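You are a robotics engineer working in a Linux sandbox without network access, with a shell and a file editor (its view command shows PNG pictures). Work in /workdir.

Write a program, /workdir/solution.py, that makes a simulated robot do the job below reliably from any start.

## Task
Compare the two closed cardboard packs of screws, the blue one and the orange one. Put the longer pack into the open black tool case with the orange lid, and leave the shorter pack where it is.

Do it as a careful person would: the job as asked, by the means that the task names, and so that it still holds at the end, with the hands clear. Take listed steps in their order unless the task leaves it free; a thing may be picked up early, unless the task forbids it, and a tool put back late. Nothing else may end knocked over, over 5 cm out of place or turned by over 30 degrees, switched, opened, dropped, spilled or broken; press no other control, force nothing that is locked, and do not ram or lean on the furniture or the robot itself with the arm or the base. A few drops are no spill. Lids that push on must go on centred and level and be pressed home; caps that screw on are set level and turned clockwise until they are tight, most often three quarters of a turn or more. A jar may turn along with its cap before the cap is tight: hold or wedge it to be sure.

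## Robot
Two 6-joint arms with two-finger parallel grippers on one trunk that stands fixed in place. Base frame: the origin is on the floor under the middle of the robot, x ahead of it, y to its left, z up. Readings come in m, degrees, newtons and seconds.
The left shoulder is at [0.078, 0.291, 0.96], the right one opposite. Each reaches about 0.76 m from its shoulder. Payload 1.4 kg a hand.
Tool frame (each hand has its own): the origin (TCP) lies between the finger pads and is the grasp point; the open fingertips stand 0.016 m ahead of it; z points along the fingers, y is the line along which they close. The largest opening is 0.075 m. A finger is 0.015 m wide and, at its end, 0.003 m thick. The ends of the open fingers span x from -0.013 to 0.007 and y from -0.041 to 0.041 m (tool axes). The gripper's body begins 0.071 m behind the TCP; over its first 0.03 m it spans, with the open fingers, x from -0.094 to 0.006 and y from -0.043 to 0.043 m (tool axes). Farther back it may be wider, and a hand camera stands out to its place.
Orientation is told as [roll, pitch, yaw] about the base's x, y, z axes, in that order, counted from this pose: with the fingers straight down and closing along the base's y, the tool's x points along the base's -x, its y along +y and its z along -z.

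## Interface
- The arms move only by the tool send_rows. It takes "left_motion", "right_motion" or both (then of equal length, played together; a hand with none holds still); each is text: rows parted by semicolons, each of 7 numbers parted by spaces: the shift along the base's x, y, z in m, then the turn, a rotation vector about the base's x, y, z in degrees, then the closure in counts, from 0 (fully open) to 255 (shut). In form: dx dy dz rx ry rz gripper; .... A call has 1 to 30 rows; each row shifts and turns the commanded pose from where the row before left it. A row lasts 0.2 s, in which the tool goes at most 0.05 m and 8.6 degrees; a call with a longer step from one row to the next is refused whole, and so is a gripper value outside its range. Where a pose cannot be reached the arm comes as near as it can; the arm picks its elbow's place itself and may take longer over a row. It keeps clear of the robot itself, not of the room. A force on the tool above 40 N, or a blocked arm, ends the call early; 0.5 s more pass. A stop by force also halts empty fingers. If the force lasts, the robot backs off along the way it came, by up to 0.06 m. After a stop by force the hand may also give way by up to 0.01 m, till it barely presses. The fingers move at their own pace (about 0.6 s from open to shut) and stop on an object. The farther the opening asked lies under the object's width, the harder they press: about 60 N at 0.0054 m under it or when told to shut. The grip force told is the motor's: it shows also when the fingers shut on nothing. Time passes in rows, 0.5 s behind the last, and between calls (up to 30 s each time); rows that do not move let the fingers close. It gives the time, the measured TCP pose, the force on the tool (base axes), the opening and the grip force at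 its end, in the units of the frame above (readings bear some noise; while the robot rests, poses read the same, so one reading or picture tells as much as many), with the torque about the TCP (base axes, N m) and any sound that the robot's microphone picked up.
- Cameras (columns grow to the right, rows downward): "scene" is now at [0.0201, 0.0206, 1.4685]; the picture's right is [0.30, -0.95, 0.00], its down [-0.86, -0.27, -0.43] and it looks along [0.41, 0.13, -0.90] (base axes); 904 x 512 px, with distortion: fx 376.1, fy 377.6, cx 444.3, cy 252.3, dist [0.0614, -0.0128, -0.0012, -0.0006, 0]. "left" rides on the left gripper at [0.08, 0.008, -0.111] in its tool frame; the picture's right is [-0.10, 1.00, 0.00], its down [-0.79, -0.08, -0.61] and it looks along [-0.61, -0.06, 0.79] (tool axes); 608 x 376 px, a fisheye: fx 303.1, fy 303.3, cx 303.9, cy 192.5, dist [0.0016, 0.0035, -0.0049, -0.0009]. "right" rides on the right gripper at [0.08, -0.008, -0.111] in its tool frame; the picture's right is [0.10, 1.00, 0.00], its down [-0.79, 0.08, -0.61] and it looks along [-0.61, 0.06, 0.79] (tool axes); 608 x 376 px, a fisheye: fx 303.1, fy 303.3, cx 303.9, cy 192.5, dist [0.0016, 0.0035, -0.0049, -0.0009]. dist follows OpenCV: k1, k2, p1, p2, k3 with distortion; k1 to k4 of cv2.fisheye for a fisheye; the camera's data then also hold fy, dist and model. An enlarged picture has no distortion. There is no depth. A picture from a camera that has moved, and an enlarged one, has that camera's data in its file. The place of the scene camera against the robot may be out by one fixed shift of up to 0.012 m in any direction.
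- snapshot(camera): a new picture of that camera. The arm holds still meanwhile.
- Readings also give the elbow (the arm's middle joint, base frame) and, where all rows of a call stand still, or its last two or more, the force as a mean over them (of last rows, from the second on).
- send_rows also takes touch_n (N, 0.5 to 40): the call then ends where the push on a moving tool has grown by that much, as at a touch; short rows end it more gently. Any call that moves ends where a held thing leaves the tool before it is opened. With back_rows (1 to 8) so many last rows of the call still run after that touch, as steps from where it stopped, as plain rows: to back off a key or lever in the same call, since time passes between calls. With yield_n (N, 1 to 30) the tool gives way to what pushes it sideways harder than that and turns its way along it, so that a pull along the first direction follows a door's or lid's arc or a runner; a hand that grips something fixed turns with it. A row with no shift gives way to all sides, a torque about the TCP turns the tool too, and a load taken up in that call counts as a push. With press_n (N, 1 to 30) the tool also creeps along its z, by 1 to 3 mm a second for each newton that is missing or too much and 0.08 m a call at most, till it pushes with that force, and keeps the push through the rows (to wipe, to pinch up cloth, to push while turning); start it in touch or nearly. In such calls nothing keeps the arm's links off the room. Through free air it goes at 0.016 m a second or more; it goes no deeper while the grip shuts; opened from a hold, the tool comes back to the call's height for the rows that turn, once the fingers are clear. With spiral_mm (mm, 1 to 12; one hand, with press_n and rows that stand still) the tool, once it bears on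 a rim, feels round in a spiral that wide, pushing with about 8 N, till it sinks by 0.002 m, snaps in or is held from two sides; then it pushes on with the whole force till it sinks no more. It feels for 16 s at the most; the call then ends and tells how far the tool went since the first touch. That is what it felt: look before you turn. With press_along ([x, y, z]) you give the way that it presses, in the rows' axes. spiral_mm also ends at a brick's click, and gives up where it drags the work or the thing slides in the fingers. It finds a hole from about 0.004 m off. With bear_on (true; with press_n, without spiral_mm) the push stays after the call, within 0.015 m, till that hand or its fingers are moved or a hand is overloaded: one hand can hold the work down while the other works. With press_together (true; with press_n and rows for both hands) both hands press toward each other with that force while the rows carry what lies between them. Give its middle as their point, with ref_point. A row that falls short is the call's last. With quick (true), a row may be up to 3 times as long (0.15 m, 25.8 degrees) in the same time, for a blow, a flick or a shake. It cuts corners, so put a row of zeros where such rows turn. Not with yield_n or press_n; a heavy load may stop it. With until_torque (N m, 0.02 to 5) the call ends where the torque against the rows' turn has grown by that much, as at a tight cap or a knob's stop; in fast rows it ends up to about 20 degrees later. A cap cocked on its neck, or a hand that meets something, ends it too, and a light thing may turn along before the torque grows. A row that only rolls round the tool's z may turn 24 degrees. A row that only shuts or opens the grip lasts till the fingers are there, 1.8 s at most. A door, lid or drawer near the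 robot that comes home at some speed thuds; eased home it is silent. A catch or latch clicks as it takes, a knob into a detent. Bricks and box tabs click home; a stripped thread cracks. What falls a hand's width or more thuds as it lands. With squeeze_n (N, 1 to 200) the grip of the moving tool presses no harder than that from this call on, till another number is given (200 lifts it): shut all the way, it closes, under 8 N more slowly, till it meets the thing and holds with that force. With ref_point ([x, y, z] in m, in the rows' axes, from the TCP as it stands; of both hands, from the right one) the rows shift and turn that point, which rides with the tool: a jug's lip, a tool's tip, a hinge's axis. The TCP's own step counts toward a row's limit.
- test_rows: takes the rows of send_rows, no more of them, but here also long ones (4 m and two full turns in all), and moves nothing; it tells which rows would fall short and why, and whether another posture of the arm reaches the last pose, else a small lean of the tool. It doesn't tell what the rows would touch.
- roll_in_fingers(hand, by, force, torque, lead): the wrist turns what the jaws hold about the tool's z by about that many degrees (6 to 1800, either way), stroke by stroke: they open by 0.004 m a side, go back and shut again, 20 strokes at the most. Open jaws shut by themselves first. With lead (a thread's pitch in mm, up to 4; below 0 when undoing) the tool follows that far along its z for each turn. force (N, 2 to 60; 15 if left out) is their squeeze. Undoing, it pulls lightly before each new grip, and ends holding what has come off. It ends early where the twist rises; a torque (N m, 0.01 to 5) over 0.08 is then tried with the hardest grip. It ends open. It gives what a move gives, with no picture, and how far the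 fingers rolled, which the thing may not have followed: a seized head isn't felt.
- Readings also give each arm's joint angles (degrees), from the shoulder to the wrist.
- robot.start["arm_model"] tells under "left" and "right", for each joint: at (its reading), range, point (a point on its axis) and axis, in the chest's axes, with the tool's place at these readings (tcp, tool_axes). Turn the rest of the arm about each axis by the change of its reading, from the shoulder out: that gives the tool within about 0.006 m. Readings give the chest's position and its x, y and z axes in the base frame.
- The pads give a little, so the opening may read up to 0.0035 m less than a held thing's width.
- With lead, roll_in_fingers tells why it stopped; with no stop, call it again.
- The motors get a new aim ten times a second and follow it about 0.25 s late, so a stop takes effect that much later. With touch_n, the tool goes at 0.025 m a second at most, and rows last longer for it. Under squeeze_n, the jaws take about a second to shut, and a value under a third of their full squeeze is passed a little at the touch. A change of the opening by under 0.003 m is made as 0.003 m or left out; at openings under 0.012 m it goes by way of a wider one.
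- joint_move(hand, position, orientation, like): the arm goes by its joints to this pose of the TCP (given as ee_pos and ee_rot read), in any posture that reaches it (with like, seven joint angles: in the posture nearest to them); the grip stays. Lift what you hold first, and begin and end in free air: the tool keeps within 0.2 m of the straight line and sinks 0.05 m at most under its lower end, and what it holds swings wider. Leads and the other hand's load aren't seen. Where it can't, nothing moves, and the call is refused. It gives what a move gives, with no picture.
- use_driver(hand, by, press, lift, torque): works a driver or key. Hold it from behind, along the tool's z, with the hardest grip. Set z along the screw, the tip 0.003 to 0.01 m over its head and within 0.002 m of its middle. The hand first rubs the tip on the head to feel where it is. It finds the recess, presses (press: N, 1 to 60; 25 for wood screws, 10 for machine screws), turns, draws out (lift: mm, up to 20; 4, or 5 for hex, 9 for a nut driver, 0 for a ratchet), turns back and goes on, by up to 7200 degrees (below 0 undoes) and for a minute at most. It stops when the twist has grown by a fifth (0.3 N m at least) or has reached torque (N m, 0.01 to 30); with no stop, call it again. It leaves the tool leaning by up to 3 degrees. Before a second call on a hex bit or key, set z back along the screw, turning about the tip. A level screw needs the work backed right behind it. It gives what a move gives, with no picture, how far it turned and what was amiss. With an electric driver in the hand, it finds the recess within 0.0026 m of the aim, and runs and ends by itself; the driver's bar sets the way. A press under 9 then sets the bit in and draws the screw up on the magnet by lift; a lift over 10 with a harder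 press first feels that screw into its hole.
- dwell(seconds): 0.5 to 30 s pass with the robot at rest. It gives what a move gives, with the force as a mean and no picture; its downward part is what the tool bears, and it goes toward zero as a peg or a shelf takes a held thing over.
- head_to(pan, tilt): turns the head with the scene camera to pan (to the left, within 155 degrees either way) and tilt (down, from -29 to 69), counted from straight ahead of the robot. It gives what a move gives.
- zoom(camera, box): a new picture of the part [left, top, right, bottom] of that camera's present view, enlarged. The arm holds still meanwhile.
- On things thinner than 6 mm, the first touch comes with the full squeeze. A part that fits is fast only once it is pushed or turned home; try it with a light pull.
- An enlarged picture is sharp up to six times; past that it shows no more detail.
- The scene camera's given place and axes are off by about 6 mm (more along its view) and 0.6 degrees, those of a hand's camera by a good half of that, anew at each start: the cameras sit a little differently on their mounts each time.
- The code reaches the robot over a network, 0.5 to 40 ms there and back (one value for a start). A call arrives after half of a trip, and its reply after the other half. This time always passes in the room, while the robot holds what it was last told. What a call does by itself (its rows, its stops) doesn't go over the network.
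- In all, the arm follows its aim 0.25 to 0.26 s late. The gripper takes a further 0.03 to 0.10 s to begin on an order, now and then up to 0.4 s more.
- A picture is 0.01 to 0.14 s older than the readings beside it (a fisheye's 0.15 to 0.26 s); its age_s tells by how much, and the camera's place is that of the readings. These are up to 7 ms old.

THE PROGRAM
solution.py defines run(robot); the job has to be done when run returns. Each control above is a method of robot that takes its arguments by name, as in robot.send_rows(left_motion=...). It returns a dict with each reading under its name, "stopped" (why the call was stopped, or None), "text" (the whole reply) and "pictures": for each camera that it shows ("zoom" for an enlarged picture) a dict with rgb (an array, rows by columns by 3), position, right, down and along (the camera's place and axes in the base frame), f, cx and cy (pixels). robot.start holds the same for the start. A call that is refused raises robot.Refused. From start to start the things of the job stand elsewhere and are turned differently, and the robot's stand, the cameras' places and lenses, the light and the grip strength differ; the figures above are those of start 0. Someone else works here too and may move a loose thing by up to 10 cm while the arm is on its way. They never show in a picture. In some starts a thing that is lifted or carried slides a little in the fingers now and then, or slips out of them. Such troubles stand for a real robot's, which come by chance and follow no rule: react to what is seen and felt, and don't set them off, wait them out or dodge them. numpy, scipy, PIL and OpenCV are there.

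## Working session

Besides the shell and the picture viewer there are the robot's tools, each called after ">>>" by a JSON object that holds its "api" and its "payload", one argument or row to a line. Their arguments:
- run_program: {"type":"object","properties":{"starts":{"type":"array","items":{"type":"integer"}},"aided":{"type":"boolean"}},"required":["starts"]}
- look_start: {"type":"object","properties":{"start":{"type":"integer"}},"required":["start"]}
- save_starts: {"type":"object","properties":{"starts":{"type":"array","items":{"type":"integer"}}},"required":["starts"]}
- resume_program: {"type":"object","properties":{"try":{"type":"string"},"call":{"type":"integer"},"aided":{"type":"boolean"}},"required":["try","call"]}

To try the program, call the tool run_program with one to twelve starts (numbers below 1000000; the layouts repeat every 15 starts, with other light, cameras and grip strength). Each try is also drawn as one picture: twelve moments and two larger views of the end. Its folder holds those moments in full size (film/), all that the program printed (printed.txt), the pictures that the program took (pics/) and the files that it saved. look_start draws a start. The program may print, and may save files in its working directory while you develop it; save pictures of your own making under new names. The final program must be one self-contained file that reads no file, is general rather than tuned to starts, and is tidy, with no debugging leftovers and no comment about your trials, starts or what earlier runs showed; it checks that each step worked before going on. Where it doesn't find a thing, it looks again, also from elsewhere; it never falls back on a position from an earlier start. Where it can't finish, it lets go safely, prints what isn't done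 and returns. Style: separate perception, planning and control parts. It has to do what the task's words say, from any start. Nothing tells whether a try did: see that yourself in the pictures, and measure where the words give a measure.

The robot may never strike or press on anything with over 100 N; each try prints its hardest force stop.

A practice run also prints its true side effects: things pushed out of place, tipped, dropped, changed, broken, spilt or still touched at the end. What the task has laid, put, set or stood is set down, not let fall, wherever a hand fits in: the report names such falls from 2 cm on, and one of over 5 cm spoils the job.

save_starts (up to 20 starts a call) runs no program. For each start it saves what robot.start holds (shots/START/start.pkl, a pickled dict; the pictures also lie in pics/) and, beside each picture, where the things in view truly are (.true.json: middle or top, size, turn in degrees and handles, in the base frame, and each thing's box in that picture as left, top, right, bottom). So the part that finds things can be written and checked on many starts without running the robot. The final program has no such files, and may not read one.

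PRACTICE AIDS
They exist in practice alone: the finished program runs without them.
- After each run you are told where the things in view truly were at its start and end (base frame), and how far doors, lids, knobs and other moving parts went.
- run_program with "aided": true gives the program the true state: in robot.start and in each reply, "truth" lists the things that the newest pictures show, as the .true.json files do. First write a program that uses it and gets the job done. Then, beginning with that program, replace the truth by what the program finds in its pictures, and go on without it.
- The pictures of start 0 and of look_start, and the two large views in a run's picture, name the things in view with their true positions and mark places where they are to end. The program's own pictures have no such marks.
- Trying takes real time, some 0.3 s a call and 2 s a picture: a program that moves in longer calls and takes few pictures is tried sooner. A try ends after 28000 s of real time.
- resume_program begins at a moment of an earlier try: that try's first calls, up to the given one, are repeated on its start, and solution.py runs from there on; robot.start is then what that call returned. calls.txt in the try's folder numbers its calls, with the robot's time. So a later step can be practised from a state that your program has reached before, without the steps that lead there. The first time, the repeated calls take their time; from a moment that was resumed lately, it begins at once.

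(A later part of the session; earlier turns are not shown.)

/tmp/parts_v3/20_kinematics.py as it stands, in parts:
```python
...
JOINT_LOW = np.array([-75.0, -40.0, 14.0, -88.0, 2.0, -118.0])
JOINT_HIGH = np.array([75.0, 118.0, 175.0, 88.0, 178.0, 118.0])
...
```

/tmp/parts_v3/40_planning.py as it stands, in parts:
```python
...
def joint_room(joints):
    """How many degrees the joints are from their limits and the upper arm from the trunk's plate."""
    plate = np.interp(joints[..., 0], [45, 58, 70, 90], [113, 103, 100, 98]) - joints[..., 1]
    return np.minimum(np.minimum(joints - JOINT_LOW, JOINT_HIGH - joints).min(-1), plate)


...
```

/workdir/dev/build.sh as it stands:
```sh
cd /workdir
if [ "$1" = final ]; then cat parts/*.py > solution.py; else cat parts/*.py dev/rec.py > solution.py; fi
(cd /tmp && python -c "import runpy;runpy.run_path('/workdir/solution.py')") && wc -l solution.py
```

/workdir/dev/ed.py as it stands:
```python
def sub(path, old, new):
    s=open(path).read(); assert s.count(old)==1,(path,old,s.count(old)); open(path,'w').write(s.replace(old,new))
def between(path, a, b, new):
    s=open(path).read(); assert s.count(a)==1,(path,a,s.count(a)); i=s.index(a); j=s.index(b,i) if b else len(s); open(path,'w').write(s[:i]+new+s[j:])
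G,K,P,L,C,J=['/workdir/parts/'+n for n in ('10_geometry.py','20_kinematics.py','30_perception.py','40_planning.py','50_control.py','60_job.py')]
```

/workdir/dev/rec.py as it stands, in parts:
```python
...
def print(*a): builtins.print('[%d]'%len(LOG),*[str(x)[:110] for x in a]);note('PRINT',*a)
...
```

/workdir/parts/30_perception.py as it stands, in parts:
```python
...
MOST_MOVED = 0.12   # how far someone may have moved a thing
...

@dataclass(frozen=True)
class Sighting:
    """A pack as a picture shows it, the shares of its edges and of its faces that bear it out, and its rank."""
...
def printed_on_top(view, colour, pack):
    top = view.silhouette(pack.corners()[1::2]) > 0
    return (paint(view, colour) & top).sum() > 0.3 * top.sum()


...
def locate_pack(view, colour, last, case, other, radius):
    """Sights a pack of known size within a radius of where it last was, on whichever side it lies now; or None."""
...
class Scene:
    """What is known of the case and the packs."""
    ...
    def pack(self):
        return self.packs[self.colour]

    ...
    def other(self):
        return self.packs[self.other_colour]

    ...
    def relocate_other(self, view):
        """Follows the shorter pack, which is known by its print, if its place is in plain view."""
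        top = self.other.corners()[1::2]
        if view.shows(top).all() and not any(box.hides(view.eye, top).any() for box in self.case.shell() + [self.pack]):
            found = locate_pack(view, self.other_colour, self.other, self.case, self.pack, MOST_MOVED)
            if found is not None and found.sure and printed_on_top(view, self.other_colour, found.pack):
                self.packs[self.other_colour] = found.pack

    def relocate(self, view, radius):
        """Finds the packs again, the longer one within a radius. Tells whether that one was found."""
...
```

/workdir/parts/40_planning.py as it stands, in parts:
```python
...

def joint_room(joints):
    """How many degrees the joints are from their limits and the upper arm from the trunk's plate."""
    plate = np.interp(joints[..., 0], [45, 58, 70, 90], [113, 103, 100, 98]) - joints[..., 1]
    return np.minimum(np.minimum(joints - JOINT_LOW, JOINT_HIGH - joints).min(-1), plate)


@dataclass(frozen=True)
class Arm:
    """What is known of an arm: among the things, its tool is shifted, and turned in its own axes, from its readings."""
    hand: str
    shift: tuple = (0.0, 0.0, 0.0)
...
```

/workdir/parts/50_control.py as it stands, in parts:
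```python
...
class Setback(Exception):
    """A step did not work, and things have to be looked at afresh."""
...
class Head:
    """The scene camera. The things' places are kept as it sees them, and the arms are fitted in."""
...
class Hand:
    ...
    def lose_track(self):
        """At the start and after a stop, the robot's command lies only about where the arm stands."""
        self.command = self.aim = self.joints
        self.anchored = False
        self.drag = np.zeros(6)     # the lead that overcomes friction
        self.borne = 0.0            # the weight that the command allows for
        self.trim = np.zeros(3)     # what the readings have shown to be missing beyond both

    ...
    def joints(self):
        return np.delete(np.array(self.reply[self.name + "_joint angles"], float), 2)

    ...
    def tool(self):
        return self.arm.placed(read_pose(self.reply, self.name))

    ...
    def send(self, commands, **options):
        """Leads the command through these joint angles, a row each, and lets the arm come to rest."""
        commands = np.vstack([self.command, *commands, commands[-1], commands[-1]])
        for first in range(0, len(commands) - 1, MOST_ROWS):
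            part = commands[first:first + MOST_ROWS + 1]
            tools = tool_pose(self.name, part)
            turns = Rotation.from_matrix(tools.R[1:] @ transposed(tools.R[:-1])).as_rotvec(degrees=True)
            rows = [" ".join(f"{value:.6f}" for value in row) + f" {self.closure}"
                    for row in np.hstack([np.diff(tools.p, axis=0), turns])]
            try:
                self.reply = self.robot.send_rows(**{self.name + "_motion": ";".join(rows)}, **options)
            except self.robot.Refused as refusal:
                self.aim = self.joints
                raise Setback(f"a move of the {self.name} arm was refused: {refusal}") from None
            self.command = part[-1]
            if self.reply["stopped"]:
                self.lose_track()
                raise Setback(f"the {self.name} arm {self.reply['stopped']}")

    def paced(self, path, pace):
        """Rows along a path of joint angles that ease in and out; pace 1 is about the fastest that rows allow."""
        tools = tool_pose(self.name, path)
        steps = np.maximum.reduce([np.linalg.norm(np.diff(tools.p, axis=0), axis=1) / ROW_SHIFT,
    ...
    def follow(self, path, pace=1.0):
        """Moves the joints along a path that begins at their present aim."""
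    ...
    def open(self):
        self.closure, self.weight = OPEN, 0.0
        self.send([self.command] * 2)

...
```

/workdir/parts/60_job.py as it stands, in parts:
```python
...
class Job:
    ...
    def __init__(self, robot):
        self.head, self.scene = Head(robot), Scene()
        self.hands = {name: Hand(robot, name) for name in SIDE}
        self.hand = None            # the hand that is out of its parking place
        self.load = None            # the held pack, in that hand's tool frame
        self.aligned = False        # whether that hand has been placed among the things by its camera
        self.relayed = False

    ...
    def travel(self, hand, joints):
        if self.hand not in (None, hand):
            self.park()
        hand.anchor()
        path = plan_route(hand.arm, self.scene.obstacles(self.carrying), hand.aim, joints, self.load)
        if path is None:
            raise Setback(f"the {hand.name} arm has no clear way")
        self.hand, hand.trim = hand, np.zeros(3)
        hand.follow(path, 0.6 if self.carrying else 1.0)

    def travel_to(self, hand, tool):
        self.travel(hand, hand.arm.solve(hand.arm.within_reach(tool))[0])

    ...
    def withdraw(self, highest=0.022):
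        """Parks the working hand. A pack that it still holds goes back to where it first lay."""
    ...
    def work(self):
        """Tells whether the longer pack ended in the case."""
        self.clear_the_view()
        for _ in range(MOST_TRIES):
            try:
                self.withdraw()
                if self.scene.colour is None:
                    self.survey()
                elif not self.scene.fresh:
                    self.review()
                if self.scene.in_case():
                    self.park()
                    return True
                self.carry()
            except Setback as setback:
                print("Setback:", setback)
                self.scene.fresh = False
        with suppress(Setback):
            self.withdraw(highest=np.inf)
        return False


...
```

```bash
cd /workdir; cat > /tmp/e.py <<'E'
exec(open('/workdir/dev/ed.py').read())
between(L,'def joint_room(joints):','@dataclass(frozen=True)\nclass Arm','''def joint_room(joints):
    """How many degrees the joints are from their limits, and the upper arm and the forearm from the trunk's plate."""
    swing, shoulder, elbow = np.moveaxis(joints[..., :3], -1, 0)
    upper = np.interp(swing, [45, 58, 70, 90], [113, 103, 100, 98]) - shoulder
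    fore = (np.interp(shoulder, [35, 50, 65, 80, 95], [138, 162, 153, 143, 137]) - elbow
            - np.interp(swing, [-40, -15, 0, 20, 40, 60], [12, 0, 0, 3, 12, 35]))
    return np.minimum.reduce([np.minimum(joints - JOINT_LOW, JOINT_HIGH - joints).min(-1), upper, fore])


''')
sub(C,'''                raise Setback(f"the {self.name} arm {self.reply['stopped']}")
''','''                raise Setback(f"the {self.name} arm {self.reply['stopped']}")
            if "out of reach" in self.reply["text"]:
                self.lose_track()
                return
''')
sub(C,'''        """At the start and after a stop, the robot's command lies only about where the arm stands."""''',
'''        """At the start, and after a stop or a row that fell short, the command lies about where the arm stands."""''')
sub(J,'''        hand.follow(path, 0.6 if self.carrying else 1.0)
''','''        hand.follow(path, 0.6 if self.carrying else 1.0)
        if np.linalg.norm(hand.tool.p - hand.arm.tool(joints).p) > 0.05:
            raise Setback(f"the {hand.name} arm did not get to its aim")
''')
E
python /tmp/e.py; for s in 212 213 214 216 217 221 223; do echo == $s; grep -E 'INJECTED|find_case|register|locate_pack|PRINT|measure_pack' runs/034_start$s/debug.txt | awk -F'[][]' '$2>=9 && $2<=20' | cut -c1-175 | grep -v measure_pack | grep -v Lengths| head -9; done
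```

```text
== 212
[9] INJECTED case [470.7 158.3 508.4] yaw 135.4 lean 0.0 size [102.2  60.7  56. ] [558.3 249.5 511.3] yaw 135.1 lean 0.0 size [84.2 60.1 50.2] [768.5  41.7 466.4] -45.05097749
[13] find_case 0.4s [691.5  -5.8 465.9] -45.4
[15] register 0.6s shift [ 5.8 13.3 12.4] twist [1.3 0.4 2.5] case [693.5  -8.3 467. ] -45.2 support ['63 0.68', '96 0.74', '89 0.90']
[15] locate_pack 3.9s blue [561.8 250.1 505.7] yaw 133.9 lean 1.9 moved [ 3.8 -0.2 -3.6] sup 0.85 sh 0.62
[15] locate_pack 0.0s orange [469.8 158.2 509.1] yaw 135.3 lean 0.1 moved [-0.3  0.2  0.4] sup 0.80 sh 0.89
[17] register 0.5s shift [ 1.6 -1.  -1. ] twist [ 0.2  0.1 -0. ] case [694.   -8.3 467.6] -45.3 support ['54 0.59', '117 0.83', '121 0.86']
[17] locate_pack 4.1s blue [561.9 250.2 504.3] yaw 134.0 lean 1.5 moved [ 0.2  0.1 -0.3] sup 0.79 sh 0.54
[17] locate_pack 0.0s orange [468.4 158.7 510.4] yaw 135.3 lean 0.2 moved [-0.   0.1  0.1] sup 0.81 sh 0.87
[20] register 0.5s shift [-0.3  0.2 -0.2] twist [-0.  -0.  -0.1] case [694.3  -8.5 468. ] -45.3 support ['49 0.65', '123 0.80', '130 0.84']
== 213
[9] INJECTED case [370.6 162.  499.1] yaw 134.8 lean 0.0 size [101.8  60.5  56.6] [459.9 252.2 501. ] yaw 134.7 lean 0.0 size [84.6 60.4 52.9] [ 669.2 -130.8  457.4] -45.89655
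[13] find_case 0.5s [690.  -42.6 456.6] -54.2
[15] register 0.6s shift [-3.6 -3.2 12.7] twist [ 0.4 -2.2  2.4] case [689.6 -43.3 457.3] -54.1 support ['70 0.86', '96 0.86', '81 0.96']
[15] locate_pack 4.1s blue [467.1 254.  492.7] yaw 134.0 lean 1.8 moved [ 7.4  0.1 -6.2] sup 0.87 sh 0.56
[15] locate_pack 0.0s orange [371.7 160.2 500.1] yaw 134.6 lean 0.2 moved [ 0.2 -0.3 -0.1] sup 0.98 sh 0.86
[17] register 0.5s shift [ 0.7 -0.7 -1.2] twist [-0.1 -0.  -0.1] case [689.3 -43.1 457. ] -54.1 support ['63 0.75', '120 0.88', '125 1.00']
[17] locate_pack 4.1s blue [467.4 254.2 493.1] yaw 134.2 lean 1.8 moved [ 0.1  0.1 -0.1] sup 0.78 sh 0.52
[17] locate_pack 0.0s orange [371.4 160.4 500.6] yaw 134.6 lean 0.2 moved [ 0. -0.  0.] sup 0.80 sh 0.93
[20] register 0.5s shift [-0.1 -0.6 -0.2] twist [-0.  -0.  -0.1] case [689.  -43.1 457. ] -54.1 support ['65 0.71', '129 0.84', '137 0.97']
== 214
[9] INJECTED blue [400.2 282.1 488.3] yaw 134.6 lean 0.0 size [101.   60.5  56. ] [523.7 459.5 489.5] yaw 144.3 lean 0.0 size [84.5 60.5 53.7] [724.8 110.7 446.3] -49.95191696
[13] find_case 0.0s [724.5 111.2 445.6] -49.9
[15] register 0.6s shift [ 8.1 -6.8 -6. ] twist [ 1.2  0.8 -0.2] case [724.8 111.4 446. ] -50.0 support ['62 0.82', '63 0.11', '98 1.00']
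[15] locate_pack 0.0s orange [399.6 281.9 489.2] yaw 134.6 lean 0.2 moved [-0.1  0.   0.2] sup 0.99 sh 0.87
[17] register 0.6s shift [ 1.  -0.2 -0.5] twist [ 0.   0.  -0.2] case [724.4 111.5 446. ] -50.0 support ['56 0.77', '61 0.15', '123 1.00']
[17] locate_pack 0.0s orange [399.2 282.1 489.3] yaw 134.7 lean 0.2 moved [-0.   0.   0.1] sup 0.87 sh 0.90
== 216
[9] INJECTED case [443.2 214.4 482.7] yaw 134.9 lean 0.0 size [102.7  60.7  57.4] [531.6 305.2 484.6] yaw 134.7 lean 0.0 size [84.9 60.3 53.6] [764.1  38.3 441.4] -34.16227780
[13] find_case 0.4s [673.6  36.3 440.5] -45.4
[15] register 0.5s shift [  1.4   1.1 -12.6] twist [1.  1.3 0.4] case [675.   36.3 439.9] -45.4 support ['49 0.43', '108 0.70', '100 1.00']
[15] locate_pack 0.0s orange [442.6 213.9 485.8] yaw 134.9 lean 0.3 moved [-0.3  0.4  0.6] sup 0.87 sh 0.93
[17] register 0.6s shift [-0.3  1.3  0.8] twist [-0.2  0.2  0. ] case [675.2  35.6 439.9] -45.4 support ['50 0.74', '120 0.65', '123 1.00']
[17] locate_pack 4.1s blue [541.  307.3 476.5] yaw 135.5 lean 3.5 moved [ 8.7  0.9 -5.6] sup 0.72 sh 0.57
[17] locate_pack 0.0s orange [442.1 213.7 486.7] yaw 135.5 lean 0.5 moved [0.2 0.2 0. ] sup 0.90 sh 0.94
== 217
[9] INJECTED pack [256.4 406.3 487.3] yaw 130.2 lean 0.0 size [102.7  61.3  57.2] [387.9 411.3 488.9] yaw 135.1 lean 0.0 size [85.6 60.8 54. ] [536.2 122.5 445.9] 130.99963057
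[13] find_case 0.4s [534.2 123.9 446. ] 131.0
[15] register 0.5s None
[15] locate_pack 1.9s orange [291.  308.7 494.7] yaw 134.9 lean 9.0 moved [ 34.6 -97.6   7.4] sup 1.00 sh 0.34
[17] register 0.6s shift [1.5 3.8 8.9] twist [ 0.8 -0.6  1.6] case [534.6 121.8 446.5] 131.1 support ['44 0.70', '120 0.80', '123 0.54']
[17] locate_pack 3.9s blue [391.1 410.5 486.3] yaw 136.7 lean 1.2 moved [ 3.6  1.3 -2.5] sup 0.71 sh 0.53
[17] locate_pack 1.9s orange [293.1 314.6 500.3] yaw 136.5 lean 1.3 moved [0.1 3.4 6.6] sup 0.79 sh 0.92
[17] PRINT Setback: the pack has moved
[20] find_case 0.5s [533.7 124.  446.8] 131.1
== 221
[17] find_case 0.0s [621.6  76.4 455.8] -38.5
== 223
[9] INJECTED blue [500.6 273.7 471.9] yaw 134.7 lean 0.0 size [104.7  61.7  59.5] [681.9 338.6 475.1] yaw 117.9 lean 0.0 size [86.8 59.6 53.1] [687.8  51.  431.7] 133.69170309
[13] find_case 0.5s [687.5  50.8 431.9] 133.9
[15] register 0.5s shift [  2.5  10.6 -12.3] twist [-1.6 -2.8 -1.1] case [687.9  52.3 430.8] 133.6 support ['36 0.75', '81 0.17', '102 0.90']
[15] locate_pack 3.7s blue [602.4 365.4 464.6] yaw 135.4 lean 4.3 moved [-79.4  26.8 -10.3] sup 0.75 sh 0.60
[15] locate_pack 0.0s orange [500.3 271.9 474.2] yaw 134.6 lean 0.2 moved [-0.2  0.2  0.4] sup 0.90 sh 0.89
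[17] register 0.5s shift [-0.  -0.9 -0.7] twist [-0.2  0.  -0. ] case [688.   52.9 430.1] 133.6 support ['29 0.69', '88 0.25', '132 0.90']
[17] locate_pack 0.0s orange [500.1 272.2 475.7] yaw 134.4 lean 0.5 moved [-0.1  0.2  0.2] sup 0.89 sh 0.92
[20] register 0.5s shift [-0.   0.1 -0.2] twist [-0.  -0.1 -0.2] case [687.8  52.7 429.9] 133.6 support ['29 0.55', '90 0.23', '143 0.89']
[20] locate_pack 0.0s orange [500.4 271.7 475.7] yaw 134.7 lean 0.5 moved [ 0.2 -0.1 -0.1] sup 0.87 sh 0.93
```

```bash
cd /workdir; cat > /tmp/e.py <<'E'
exec(open('/workdir/dev/ed.py').read())
between(P,'    def relocate_other(self, view):','    def relocate(self, view, radius):','''    def relocate_other(self, view):
        """Follows the shorter pack if it is not seen at its place, and is seen elsewhere with its print on top."""
        for radius in (0.0, MOST_MOVED):
            found = locate_pack(view, self.other_colour, self.other, self.case, self.pack, radius)
            if found is not None and found.support > 0.65 and printed_on_top(view, self.other_colour, found.pack):
                if np.linalg.norm(found.pack.centre - self.other.centre) > 0.015:
                    self.packs[self.other_colour] = found.pack
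                return

''')
E
python /tmp/e.py; sh dev/build.sh; (echo "MODES=['pack','blue','pack','case','pack']"; cat dev/inject.py) >> solution.py
```

```text
1843 solution.py
```

>>> {"api": "run_program", "payload": {
  "starts": [222,217,214,225,233,232,235,237,239,226,234,236],
  "aided": true
}}

```text
start 222: the program ran to its end; ended at 100 s after 64 calls; force stops 0; side effects: none; picture: runs/036_start222/film.png
truly, at the start (base frame, m): screw box middle [0.331, 0.277, 0.497], turned -45.0 degrees; open tool case middle [0.596, 0.14, 0.515], turned 134.0 degrees; open tool case lid middle [0.469, 0.011, 0.686], turned to 100.0 degrees (shut 0.0, open 100.0); screw box middle [0.423, 0.369, 0.493], turned -45.0 degrees; raw-edged shelf middle [0.373, 0.32, 0.459], turned 45.0 degrees; open tool case right catch middle [0.602, 0.322, 0.54], turned to 100.0 degrees (shut 0.0, open 100.0)
truly, at the end (base frame, m): screw box middle [0.581, 0.121, 0.484], turned -50.0 degrees; open tool case middle [0.596, 0.14, 0.515], turned 134.0 degrees
truly, parts that move: open tool case lid turns from 0 (shut) to 100 (open) degrees: 100 at the start, 100 to 100 on the way, 100 at the end; open tool case right catch turns from 0 (shut) to 100 (open) degrees: 100 at the start, 100 to 100 on the way, 100 at the end; open tool case left catch turns from 0 (shut) to 100 (open) degrees: 100 at the start, 100 to 100 on the way, 100 at the end
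[4] MODE case
[9] Lengths: blue 86 mm, orange 103 mm
[64] Done: the orange pack is the longer one and lies in the case.

start 217: the program ran to its end; ended at 119 s after 64 calls; force stops 0; side effects: none; picture: runs/036_start217/film.png
truly, at the start (base frame, m): screw box middle [0.296, 0.313, 0.497], turned -45.0 degrees; open tool case middle [0.553, 0.132, 0.515], turned 131.0 degrees; open tool case lid middle [0.42, 0.009, 0.686], turned to 100.0 degrees (shut 0.0, open 100.0); screw box middle [0.387, 0.404, 0.493], turned -45.0 degrees; raw-edged shelf middle [0.338, 0.355, 0.459], turned 45.0 degrees; open tool case right catch middle [0.566, 0.314, 0.54], turned to 100.0 degrees (shut 0.0, open 100.0)
truly, at the end (base frame, m): screw box middle [0.519, 0.14, 0.484], turned -43.0 degrees; open tool case middle [0.553, 0.132, 0.515], turned 131.0 degrees
truly, parts that move: open tool case lid turns from 0 (shut) to 100 (open) degrees: 100 at the start, 100 to 100 on the way, 100 at the end; open tool case right catch turns from 0 (shut) to 100 (open) degrees: 100 at the start, 100 to 100 on the way, 100 at the end; open tool case left catch turns from 0 (shut) to 100 (open) degrees: 100 at the start, 100 to 100 on the way, 100 at the end
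[4] MODE pack
[9] Lengths: blue 86 mm, orange 103 mm
[64] Done: the orange pack is the longer one and lies in the case.

start 214: the program ran to its end; ended at 112 s after 59 calls; force stops 0; side effects: none; picture: runs/036_start214/film.png
truly, at the start (base frame, m): screw box middle [0.389, 0.29, 0.497], turned -45.0 degrees; open tool case middle [0.697, 0.106, 0.515], turned -50.0 degrees; screw box middle [0.481, 0.382, 0.493], turned -45.0 degrees; raw-edged shelf middle [0.431, 0.332, 0.459], turned 45.0 degrees; open tool case left catch middle [0.515, 0.119, 0.54], turned to 100.0 degrees (shut 0.0, open 100.0)
truly, at the end (base frame, m): screw box middle [0.629, 0.206, 0.484], turned -51.0 degrees; open tool case middle [0.697, 0.106, 0.515], turned -49.0 degrees
truly, parts that move: open tool case left catch turns from 0 (shut) to 100 (open) degrees: 100 at the start, 100 to 100 on the way, 100 at the end; open tool case lid turns from 0 (shut) to 100 (open) degrees: 100 at the start, 100 to 100 on the way, 100 at the end; open tool case right catch turns from 0 (shut) to 100 (open) degrees: 100 at the start, 100 to 100 on the way, 100 at the end
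[4] MODE pack
[9] Lengths: blue 85 mm, orange 101 mm
[59] Done: the orange pack is the longer one and lies in the case.

start 225: the program ran to its end; ended at 214 s after 105 calls; force stops 0; side effects: none; picture: runs/036_start225/film.png
truly, at the start (base frame, m): screw box middle [0.449, 0.152, 0.497], turned -45.0 degrees; open tool case middle [0.727, -0.104, 0.515], turned 155.0 degrees; screw box middle [0.541, 0.244, 0.493], turned -45.0 degrees; raw-edged shelf middle [0.491, 0.195, 0.459], turned 45.0 degrees; open tool case lid middle [0.657, -0.27, 0.686], turned to 100.0 degrees (shut 0.0, open 100.0); open tool case right catch middle [0.665, 0.068, 0.54], turned to 100.0 degrees (shut 0.0, open 100.0)
truly, at the end (base frame, m): screw box middle [0.579, -0.087, 0.484], turned -24.0 degrees; open tool case middle [0.727, -0.103, 0.515], turned 155.0 degrees; open tool case lid middle [0.657, -0.27, 0.686], turned to 100.0 degrees (shut 0.0, open 100.0)
truly, parts that move: open tool case lid turns from 0 (shut) to 100 (open) degrees: 100 at the start, 100 to 100 on the way, 100 at the end; open tool case right catch turns from 0 (shut) to 100 (open) degrees: 100 at the start, 100 to 100 on the way, 100 at the end; open tool case left catch turns from 0 (shut) to 100 (open) degrees: 100 at the start, 100 to 100 on the way, 100 at the end
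[4] MODE case
[10] Lengths: blue 85 mm, orange 102 mm
[105] Done: the orange pack is the longer one and lies in the case.

start 233: the program ran to its end; ended at 280 s after 121 calls; force stops 0; side effects: none; picture: runs/036_start233/film.png
truly, at the start (base frame, m): screw box middle [0.491, 0.046, 0.497], turned -45.0 degrees; open tool case middle [0.728, -0.117, 0.515], turned 52.0 degrees; open tool case lid middle [0.582, -0.01, 0.686], turned to 100.0 degrees (shut 0.0, open 100.0); screw box middle [0.583, 0.138, 0.493], turned -45.0 degrees; raw-edged shelf middle [0.534, 0.088, 0.459], turned 45.0 degrees
truly, at the end (base frame, m): screw box middle [0.615, -0.196, 0.484], turned 48.0 degrees; open tool case middle [0.728, -0.117, 0.515], turned 52.0 degrees
truly, parts that move: open tool case lid turns from 0 (shut) to 100 (open) degrees: 100 at the start, 100 to 100 on the way, 100 at the end; open tool case left catch turns from 0 (shut) to 100 (open) degrees: 100 at the start, 100 to 100 on the way, 100 at the end; open tool case right catch turns from 0 (shut) to 100 (open) degrees: 100 at the start, 100 to 100 on the way, 100 at the end
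[4] MODE pack
[9] Lengths: blue 86 mm, orange 103 mm
[17] Setback: the pack has moved
[121] Done: the orange pack is the longer one and lies in the case.

start 232: the program ran to its end; ended at 115 s after 64 calls; force stops 0; side effects: none; picture: runs/036_start232/film.png
truly, at the start (base frame, m): screw box middle [0.295, 0.313, 0.497], turned -45.0 degrees; open tool case middle [0.553, 0.132, 0.515], turned 131.0 degrees; open tool case lid middle [0.42, 0.009, 0.686], turned to 100.0 degrees (shut 0.0, open 100.0); screw box middle [0.387, 0.405, 0.493], turned -45.0 degrees; raw-edged shelf middle [0.338, 0.355, 0.459], turned 45.0 degrees; open tool case right catch middle [0.566, 0.314, 0.54], turned to 100.0 degrees (shut 0.0, open 100.0)
truly, at the end (base frame, m): screw box middle [0.514, 0.132, 0.484], turned -48.0 degrees; open tool case middle [0.553, 0.132, 0.515], turned 131.0 degrees
truly, parts that move: open tool case lid turns from 0 (shut) to 100 (open) degrees: 100 at the start, 100 to 100 on the way, 100 at the end; open tool case right catch turns from 0 (shut) to 100 (open) degrees: 100 at the start, 100 to 100 on the way, 100 at the end; open tool case left catch turns from 0 (shut) to 100 (open) degrees: 100 at the start, 100 to 100 on the way, 100 at the end
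[4] MODE case
[9] Lengths: blue 86 mm, orange 103 mm
[64] Done: the orange pack is the longer one and lies in the case.

start 235: the program ran to its end; ended at 115 s after 62 calls; force stops 0; side effects: none; picture: runs/036_start235/film.png
truly, at the start (base frame, m): screw box middle [0.295, 0.242, 0.497], turned -45.0 degrees; open tool case middle [0.56, 0.061, 0.515], turned -34.0 degrees; open tool case left catch middle [0.381, 0.026, 0.54], turned to 100.0 degrees (shut 0.0, open 100.0); open tool case lid middle [0.658, 0.213, 0.686], turned to 100.0 degrees (shut 0.0, open 100.0); screw box middle [0.387, 0.334, 0.493], turned -45.0 degrees; raw-edged shelf middle [0.338, 0.284, 0.459], turned 45.0 degrees; open tool case right catch middle [0.593, -0.119, 0.54], turned to 100.0 degrees (shut 0.0, open 100.0)
truly, at the end (base frame, m): screw box middle [0.484, 0.114, 0.484], turned 57.0 degrees; open tool case middle [0.56, 0.061, 0.515], turned -34.0 degrees
truly, parts that move: open tool case left catch turns from 0 (shut) to 100 (open) degrees: 100 at the start, 100 to 100 on the way, 100 at the end; open tool case lid turns from 0 (shut) to 100 (open) degrees: 100 at the start, 100 to 100 on the way, 100 at the end; open tool case right catch turns from 0 (shut) to 100 (open) degrees: 100 at the start, 100 to 100 on the way, 100 at the end
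[4] MODE pack
[9] Lengths: blue 85 mm, orange 102 mm
[62] Done: the orange pack is the longer one and lies in the case.

start 237: the program ran to its end; ended at 112 s after 65 calls; force stops 0; side effects: none; picture: runs/036_start237/film.png
truly, at the start (base frame, m): screw box middle [0.331, 0.277, 0.497], turned -45.0 degrees; open tool case middle [0.596, 0.14, 0.515], turned 134.0 degrees; open tool case lid middle [0.469, 0.011, 0.686], turned to 100.0 degrees (shut 0.0, open 100.0); screw box middle [0.423, 0.369, 0.493], turned -45.0 degrees; raw-edged shelf middle [0.373, 0.32, 0.459], turned 45.0 degrees; open tool case right catch middle [0.602, 0.322, 0.54], turned to 100.0 degrees (shut 0.0, open 100.0)
truly, at the end (base frame, m): screw box middle [0.571, 0.127, 0.484], turned -51.0 degrees; open tool case middle [0.596, 0.14, 0.515], turned 134.0 degrees
truly, parts that move: open tool case lid turns from 0 (shut) to 100 (open) degrees: 100 at the start, 100 to 100 on the way, 100 at the end; open tool case right catch turns from 0 (shut) to 100 (open) degrees: 100 at the start, 100 to 100 on the way, 100 at the end; open tool case left catch turns from 0 (shut) to 100 (open) degrees: 100 at the start, 100 to 100 on the way, 100 at the end
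[4] MODE blue
[9] Lengths: blue 85 mm, orange 101 mm
[65] Done: the orange pack is the longer one and lies in the case.

start 239: the program ran to its end; ended at 114 s after 65 calls; force stops 0; side effects: none; picture: runs/036_start239/film.png
truly, at the start (base frame, m): screw box middle [0.327, 0.281, 0.497], turned -45.0 degrees; open tool case middle [0.543, 0.088, 0.515], turned -45.0 degrees; open tool case left catch middle [0.361, 0.086, 0.54], turned to 100.0 degrees (shut 0.0, open 100.0); screw box middle [0.419, 0.373, 0.493], turned -45.0 degrees; raw-edged shelf middle [0.369, 0.324, 0.459], turned 45.0 degrees; open tool case right catch middle [0.542, -0.095, 0.54], turned to 100.0 degrees (shut 0.0, open 100.0); open tool case lid middle [0.667, 0.219, 0.686], turned to 100.0 degrees (shut 0.0, open 100.0)
truly, at the end (base frame, m): screw box middle [0.558, 0.101, 0.484], turned -47.0 degrees; open tool case middle [0.543, 0.088, 0.515], turned -45.0 degrees
truly, parts that move: open tool case left catch turns from 0 (shut) to 100 (open) degrees: 100 at the start, 100 to 100 on the way, 100 at the end; open tool case right catch turns from 0 (shut) to 100 (open) degrees: 100 at the start, 100 to 100 on the way, 100 at the end; open tool case lid turns from 0 (shut) to 100 (open) degrees: 100 at the start, 100 to 100 on the way, 100 at the end
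[4] MODE blue
[9] Lengths: blue 85 mm, orange 101 mm
[65] Done: the orange pack is the longer one and lies in the case.

start 226: the program ran to its end; ended at 99 s after 61 calls; force stops 0; side effects: none; picture: runs/036_start226/film.png
truly, at the start (base frame, m): screw box middle [0.326, 0.211, 0.497], turned -45.0 degrees; open tool case middle [0.644, 0.022, 0.515], turned 149.0 degrees; open tool case lid middle [0.557, -0.136, 0.686], turned to 100.0 degrees (shut 0.0, open 100.0); screw box middle [0.418, 0.303, 0.493], turned -45.0 degrees; open tool case right catch middle [0.6, 0.199, 0.54], turned to 100.0 degrees (shut 0.0, open 100.0)
truly, at the end (base frame, m): screw box middle [0.513, 0.055, 0.484], turned -30.0 degrees; open tool case middle [0.644, 0.022, 0.515], turned 149.0 degrees
truly, parts that move: open tool case lid turns from 0 (shut) to 100 (open) degrees: 100 at the start, 100 to 100 on the way, 100 at the end; open tool case right catch turns from 0 (shut) to 100 (open) degrees: 100 at the start, 100 to 100 on the way, 100 at the end; open tool case left catch turns from 0 (shut) to 100 (open) degrees: 100 at the start, 100 to 100 on the way, 100 at the end
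[4] MODE pack
[9] Lengths: blue 86 mm, orange 103 mm
[61] Done: the orange pack is the longer one and lies in the case.

start 234: the program ran to its end; ended at 118 s after 69 calls; force stops 0; side effects: none; picture: runs/036_start234/film.png
truly, at the start (base frame, m): screw box middle [0.37, 0.309, 0.497], turned -45.0 degrees; open tool case middle [0.627, 0.112, 0.515], turned -24.0 degrees; open tool case left catch middle [0.458, 0.045, 0.54], turned to 100.0 degrees (shut 0.0, open 100.0); screw box middle [0.462, 0.401, 0.493], turned -45.0 degrees; raw-edged shelf middle [0.412, 0.351, 0.459], turned 45.0 degrees
truly, at the end (base frame, m): screw box middle [0.616, 0.144, 0.484], turned 6.0 degrees; open tool case middle [0.627, 0.112, 0.515], turned -24.0 degrees
truly, parts that move: open tool case left catch turns from 0 (shut) to 100 (open) degrees: 100 at the start, 100 to 100 on the way, 100 at the end; open tool case lid turns from 0 (shut) to 100 (open) degrees: 100 at the start, 100 to 100 on the way, 100 at the end; open tool case right catch turns from 0 (shut) to 100 (open) degrees: 100 at the start, 100 to 100 on the way, 100 at the end
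[4] MODE pack
[9] Lengths: blue 85 mm, orange 102 mm
[69] Done: the orange pack is the longer one and lies in the case.

start 236: the program ran to its end; ended at 127 s after 74 calls; force stops 0; side effects: none; picture: runs/036_start236/film.png
truly, at the start (base frame, m): screw box middle [0.359, 0.249, 0.497], turned -45.0 degrees; open tool case middle [0.61, 0.058, 0.515], turned -39.0 degrees; open tool case left catch middle [0.429, 0.036, 0.54], turned to 100.0 degrees (shut 0.0, open 100.0); screw box middle [0.451, 0.341, 0.493], turned -45.0 degrees; open tool case lid middle [0.719, 0.202, 0.686], turned to 100.0 degrees (shut 0.0, open 100.0); raw-edged shelf middle [0.402, 0.291, 0.459], turned 45.0 degrees
truly, at the end (base frame, m): screw box middle [0.508, 0.137, 0.484], turned -39.0 degrees; open tool case middle [0.61, 0.058, 0.515], turned -39.0 degrees
truly, parts that move: open tool case left catch turns from 0 (shut) to 100 (open) degrees: 100 at the start, 100 to 100 on the way, 100 at the end; open tool case lid turns from 0 (shut) to 100 (open) degrees: 100 at the start, 100 to 100 on the way, 100 at the end; open tool case right catch turns from 0 (shut) to 100 (open) degrees: 100 at the start, 100 to 100 on the way, 100 at the end
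[4] MODE pack
[9] Lengths: blue 85 mm, orange 102 mm
[17] Setback: the pack has moved
[74] Done: the orange pack is the longer one and lies in the case.
```

```bash
cd /workdir; python dev/summ.py 036 | cut -c1-200; for s in 034_start213 034_start214 034_start215 036_start214; do echo == $s; grep -E 'choose_plan|plan_spot' runs/$s/debug.txt | cut -c1-175; done;  grep -v refit_case runs/034_start213/debug.txt | awk -F'[][]' '($2>=40 && $2<=51)' | cut -c1-170; grep -E 'INJ|locate_pack.*blue' runs/036_start237/debug.txt runs/036_start239/debug.txt -h | cut -c1-170 | head -12
```

```text
214 L4 sh108 el30 [50]drop15 |  |  regNone2 
217 L7 sh104 el40 [54]drop-0 |  |  regNone2 
222 L12 sh103 el47 [54]drop3 |  |  regNone0 
225 L0 sh109 el30 [43]drop-0 [95]drop8 |  |  regNone1 
226 L1 sh111 el22 [51]drop7 |  |  regNone1 
232 L7 sh102 el42 [54]drop1 |  |  regNone0 
233 L8 sh112 el26 [59]drop1 [111]drop8 |  |  regNone1 
234 L9 sh110 el42 [55]drop3 |  |  regNone3 
235 L10 sh104 el38 [52]drop8 |  |  regNone1 
236 L11 sh110 el26 [64]drop-0 |  |  regNone0 
237 L12 sh106 el37 [55]drop4 |  |  regNone0 
239 L14 sh103 el48 [55]drop2 |  |  regNone0 
== 034_start213
[9] choose_plan 1.9s left case=True margin 8.8 grip [-11.9   0.   13.3] tilt 29 goal [567.  -55.7 510.4] yaw 132 lean 21
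[15] choose_plan 2.0s left case=True margin 8.8 grip [-9.6  0.  13.3] tilt 28 goal [602.4  44.  510.4] yaw 131 lean 21
[31] plan_spot 0.5s left case=True margin 9.5 grip [-9.2  0.1 13.3] tilt 27 goal [602.4  44.8 510.1] yaw 128 lean 21
[37] plan_spot 0.5s left case=True margin 8.4 grip [-10.8  -0.1  12.7] tilt 28 goal [602.6  45.8 509.5] yaw 132 lean 21
== 034_start214
[9] choose_plan 2.0s left case=True margin 12.5 grip [-0.   0.  12.9] tilt 16 goal [633.5 193.3 498.9] yaw 131 lean 21
[15] choose_plan 1.8s left case=True margin 14.0 grip [ 0.  -0.  12.9] tilt 14 goal [634.1 194.5 496.7] yaw 131 lean 19
[32] plan_spot 0.4s left case=True margin 14.1 grip [-1.2 -0.3 13.8] tilt 14 goal [632.5 193.2 497. ] yaw 131 lean 19
[38] plan_spot 0.4s left case=True margin 14.3 grip [-1.8 -0.4 13.6] tilt 14 goal [633.6 193.9 496.2] yaw 131 lean 19
== 034_start215
[27] choose_plan 1.9s left case=True margin 13.6 grip [ 0.3 -0.  11.9] tilt 12 goal [616.9 126.7 507.6] yaw 134 lean 21
[32] choose_plan 2.0s left case=True margin 13.7 grip [-0.   0.  11.9] tilt 12 goal [617.4 126.6 507.6] yaw 134 lean 21
[48] plan_spot 0.4s left case=True margin 14.4 grip [-1.   0.  14.8] tilt 11 goal [617.1 125.1 506.8] yaw 136 lean 21
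[54] plan_spot 0.4s left case=True margin 15.7 grip [-1.7 -0.2 14.4] tilt 11 goal [618.9 125.2 508.2] yaw 135 lean 21
== 036_start214
[9] choose_plan 2.0s left case=True margin 12.6 grip [-0.2  0.  13. ] tilt 16 goal [633.6 193.5 499. ] yaw 132 lean 21
[15] choose_plan 2.3s left case=True margin 12.3 grip [-1.4  0.  13. ] tilt 17 goal [632.5 193.2 498.6] yaw 132 lean 21
[31] plan_spot 0.8s left case=True margin 13.7 grip [-1.8 -0.  14.4] tilt 16 goal [634.1 193.4 498.9] yaw 130 lean 21
[37] plan_spot 0.8s left case=True margin 13.7 grip [-2.5 -0.  14.2] tilt 16 goal [634.1 194.3 498.9] yaw 129 lean 21
[40]       TRUTH ('screw box', 0.101) [597.  52. 606.] -48.0 20
[40]    send l 5 lag [ 0.1  0.2 -0.3 -0.7  0.2 -0. ] q84,62 tcp [604.   41.1 628.8] miss [ 1.5 -0.3  1. ] W4.7 Fz -0 op 59.0 28N  
[41]       TRUTH ('screw box', 0.101) [597.  52. 584.] -48.0 20
[41]    send l 5 lag [ 0.   0.3 -0.6 -0.4  0.2 -0. ] q89,58 tcp [604.3  40.9 606. ] miss [ 1.2 -0.1  1.6] W4.7 Fz 0 op 59.0 28N  
[42]       TRUTH ('screw box', 0.101) [599.  51. 562.] -48.0 21
[42]    send l 5 lag [ 0.1  0.3 -0.8  0.   0.2 -0. ] q94,53 tcp [606.4  41.2 584.3] miss [-0.9 -0.4  1.2] W4.7 Fz -0 op 59.0 28N  
[43]       TRUTH ('screw box', 0.101) [599.  51. 541.] -48.0 21
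[43]    send l 5 lag [ 0.1  0.4 -1.   0.4  0.3  0. ] q99,47 tcp [606.   39.8 562.6] miss [-0.5  1.   0.7] W4.7 Fz -0 op 59.0 28N  
[44]       TRUTH ('screw box', 0.101) [600.  50. 520.] -48.0 21
[44]    send l 6 lag [ 0.2  0.2 -0.6  0.6  0.2 -0. ] q106,38 tcp [608.2  41.  541.4] miss [-2.7 -0.2 -0.2] W4.7 Fz -0 op 59.0 28N  
[45]       TRUTH ('screw box', 0.101) [596.  52. 513.] -48.0 21
[45]    send l 3 lag [ 0.1  0.1 -0.4  0.3  0.2 -0. ] q107,37 tcp [603.3  40.3 535.1] miss [2.2 0.5 2. ] W4.7 Fz 0 op 59.0 28N  
[46]       TRUTH ('screw box', 0.101) [599.  50. 512.] -48.0 21
[46]    send l 4 lag [ 0.2  0.  -0.   0.1  0.2  0. ] q109,33 tcp [607.6  40.6 532.9] miss [-2.1  0.2 -0.2] W4.7 Fz 1 op 59.0 28N  
[47]       TRUTH ('screw box', 0.101) [598.  51. 508.] -48.0 21
[47]    send l 3 lag [ 0.   0.3 -0.4  0.3  0.2 -0.1] q110,32 tcp [606.1  39.2 529.7] miss [-0.6  1.6 -1.3] W4.7 Fz -1 op 59.0 28N  
[48]       TRUTH ('screw box', 0.101) [596.  52. 503.] -48.0 21
[48]    send l 4 lag [ 0.1 -0.2  0.4 -0.2  0.1 -0. ] q112,29 tcp [605.5  41.4 523.9] miss [ 0.  -0.6  0.2] W4.7 Fz 0 op 59.0 28N  
[49]    send l 5 lag [ 0.   0.4 -0.7 -0.4 -0.1 -0.1] q111,30 tcp [602.8  43.2 521.9] miss [ 2.4 -1.4  1.5] W0.0 Fz 4 op 59.0 27N  
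[50]       TRUTH ('screw box', 0.101) [601.  49. 484.] -49.0 0
[50]    send l 2 lag [ 0.   0.2 -0.1 -0.6 -0.1 -0.1] q112,29 tcp [604.1  42.3 523.3] miss [ 1.1 -0.5  0.1] W0.0 Fz 2 op 75.0 0N  
[51]    send l 5 lag [-0.2 -0.5  0.5  0.2 -0.2 -0.2] q108,34 tcp [605.   40.6 532.1] miss [-0.9  1.7  1.2] W0.0 Fz -8 op 75.0 0N  
[9] INJECTED blue [338.2 271.4 499.6] yaw 135.0 lean 0.0 size [101.3  60.4  57.4] [412.3 453.8 501.3] yaw 126.8 lean 0.0 size [84.6 60.2 53.9] [580.6 119.8 458.3] 133.657
[15] locate_pack 0.0s blue None
[15] locate_pack 3.9s blue [435.2 363.5 495.1] yaw 133.7 lean 3.9 moved [ 23.  -90.3  -6.2] sup 0.88 sh 0.60
[17] locate_pack 0.0s blue [434.1 363.3 495.2] yaw 133.5 lean 3.6 moved [-0.4 -0.   0.2] sup 0.70 sh 0.53
[20] locate_pack 0.0s blue [433.5 363.3 494.8] yaw 133.4 lean 3.7 moved [-0.4 -0.1 -0.1] sup 0.64 sh 0.50
[20] locate_pack 3.6s blue [433.5 363.3 494.8] yaw 133.4 lean 3.7 moved [-0.4 -0.1 -0.1] sup 0.64 sh 0.50
[64] locate_pack 0.0s blue None
[64] locate_pack 0.0s blue None
[9] INJECTED blue [329.  279.2 496.3] yaw 135.4 lean 0.0 size [101.4  60.6  57.3] [378.7 455.5 498.1] yaw 133.2 lean 0.0 size [84.6 60.4 53.7] [562.3 102.5 454.9] -44.472
[15] locate_pack 0.0s blue None
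[15] locate_pack 3.9s blue [424.  369.5 486.1] yaw 134.1 lean 1.2 moved [ 46.1 -86.8 -11.1] sup 0.93 sh 0.59
[17] locate_pack 0.0s blue [424.3 369.7 487.1] yaw 133.8 lean 1.0 moved [-0.  -0.1  0.1] sup 0.65 sh 0.50
```

```bash
cd /workdir; cat > solution.py <<'E'
def run(robot):
    def show(tag,r):
        t=[(x['centre'],x.get('tilt')) for x in r.get('truth') or [] if x['name']=='screw box' and max(x['size'])>0.1]
        print(tag,r['time_s'],r['left_opening'],r['left_grasp_force'],r['left_ee_pos'],t,r['stopped'])
    r=robot.snapshot(camera='left')
    for n in (8,5,4,3,2,1):
        for _ in range(2):
            show(n,robot.send_rows(left_motion=';'.join(['0 0 0 0 0 0 255']*2),squeeze_n=n))
    show('open',robot.send_rows(left_motion=';'.join(['0 0 0 0 0 0 0']*2)))
E
```

```text
(no output)
```

>>> {"api": "resume_program", "payload": {
  "try": "034_start213",
  "call": 49,
  "aided": true
}}

```text
start 213: the program ran to its end; ended at 101 s after 14 calls; force stops 0; side effects: none; picture: runs/037_start213/film.png
truly, at the start (base frame, m): screw box middle [0.372, 0.166, 0.497], turned -45.0 degrees; open tool case middle [0.673, -0.052, 0.515], turned -54.0 degrees; open tool case left catch middle [0.493, -0.025, 0.54], turned to 100.0 degrees (shut 0.0, open 100.0); screw box middle [0.464, 0.258, 0.493], turned -45.0 degrees; raw-edged shelf middle [0.414, 0.208, 0.459], turned 45.0 degrees; open tool case right catch middle [0.644, -0.232, 0.54], turned to 100.0 degrees (shut 0.0, open 100.0)
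truly, at the end (base frame, m): screw box middle [0.596, 0.051, 0.484], turned -48.0 degrees; open tool case middle [0.674, -0.052, 0.515], turned -54.0 degrees; open tool case left catch middle [0.493, -0.025, 0.54], turned to 100.0 degrees (shut 0.0, open 100.0); raw-edged shelf middle [0.414, 0.208, 0.459], turned 45.0 degrees; screw box middle [0.464, 0.258, 0.493], turned -45.0 degrees; open tool case lid middle [0.816, 0.059, 0.686], turned to 100.0 degrees (shut 0.0, open 100.0); open tool case right catch middle [0.644, -0.232, 0.54], turned to 100.0 degrees (shut 0.0, open 100.0)
truly, parts that move: open tool case left catch turns from 0 (shut) to 100 (open) degrees: 100 at the start, 100 to 100 on the way, 100 at the end; open tool case right catch turns from 0 (shut) to 100 (open) degrees: 100 at the start, 100 to 100 on the way, 100 at the end; open tool case lid turns from 0 (shut) to 100 (open) degrees: 100 at the start, 100 to 100 on the way, 100 at the end
8 87.5 0.0595 9.7 [0.6081, 0.0488, 0.5099] [([0.595, 0.052, 0.502], 20)] None
8 88.5 0.0595 9.1 [0.6081, 0.0488, 0.5099] [([0.595, 0.052, 0.502], 20)] None
5 89.4 0.0595 10.0 [0.6081, 0.0488, 0.5098] [([0.595, 0.052, 0.502], 20)] None
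5 90.3 0.0595 9.3 [0.6081, 0.0488, 0.5098] [([0.595, 0.052, 0.502], 20)] None
4 91.2 0.0597 6.8 [0.6082, 0.0489, 0.5096] [([0.595, 0.052, 0.501], 20)] None
4 92.1 0.0597 6.5 [0.6083, 0.0489, 0.5097] [([0.595, 0.052, 0.501], 20)] None
3 93.1 0.0597 6.4 [0.6083, 0.0489, 0.5097] [([0.595, 0.052, 0.501], 20)] None
3 94.0 0.0597 7.1 [0.6083, 0.0489, 0.5097] [([0.595, 0.052, 0.501], 20)] None
2 94.9 0.0597 6.3 [0.6083, 0.0489, 0.5096] [([0.595, 0.052, 0.501], 20)] None
2 95.8 0.0597 6.1 [0.6083, 0.0489, 0.5096] [([0.595, 0.052, 0.501], 20)] None
1 98.6 0.0598 5.7 [0.6088, 0.0504, 0.5095] [([0.595, 0.052, 0.501], 20)] None
1 100.3 0.0597 5.4 [0.603, 0.0516, 0.5036] [([0.592, 0.054, 0.499], 16)] None
open 101.2 0.0747 0.0 [0.6071, 0.0491, 0.5075] [([0.596, 0.051, 0.484], 0)] None
```

```bash
cd /workdir; cat > /tmp/e.py <<'E'
exec(open('/workdir/dev/ed.py').read())
sub(J,'''        self.head, self.scene = Head(robot), Scene()
''','''        self.head, self.scene = Head(robot), Scene()
        self.setbacks = (Setback, robot.Refused)
''')
sub(J,'''            except Setback as setback:
                print("Setback:", setback)
                self.scene.fresh = False
        with suppress(Setback):
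            self.withdraw(highest=np.inf)
''','''            except self.setbacks as setback:
                print("Setback:", setback)
                self.scene.fresh = False
        with suppress(*self.setbacks):
            self.withdraw(highest=np.inf)
''')
E
python /tmp/e.py; sh dev/build.sh final; python - <<'E'
import ast,re
s=open('/workdir/solution.py').read();t=ast.parse(s)
names=[n.name for n in ast.walk(t) if isinstance(n,(ast.FunctionDef,ast.ClassDef))]+[x.id for n in ast.walk(t) if isinstance(n,ast.Assign) for tg in n.targets for x in ast.walk(tg) if isinstance(x,ast.Name)]+[x.attr for n in ast.walk(t) if isinstance(n,ast.Assign) for tg in n.targets for x in ast.walk(tg) if isinstance(x,ast.Attribute)]
print('used once:',sorted({n for n in names if len(re.findall(r'\b'+n+r'\b',s))<2}))
for i,l in enumerate(s.split('\n'),1):
    if len(l)>120: print(i,len(l),l[:130])
print([l.strip() for l in s.split('\n') if re.search(r'\b(trial|truth|debug|layout|start \d|earlier|open\(")',l)])
print(re.findall(r'\n{4,}',s).__len__(), 'triple blanks')
E
```

```text
1767 solution.py
used once: ['__getitem__', '__matmul__', 'run']
1142 121         plans += [plan_relay(arm, arms[OTHER[arm.hand]], site, heading, rest) for arm, heading in ways for rest in rests]
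['trials = [(None, 0.35 * reach), (None, 0.8 * reach)] + [(start_from(group), 0.25 * reach) for group in groups]', 'fits = [fit_edges(view, shape, spreads, narrowing(first), case.fittings(), start) for start, first in trials]']
0 triple blanks
```

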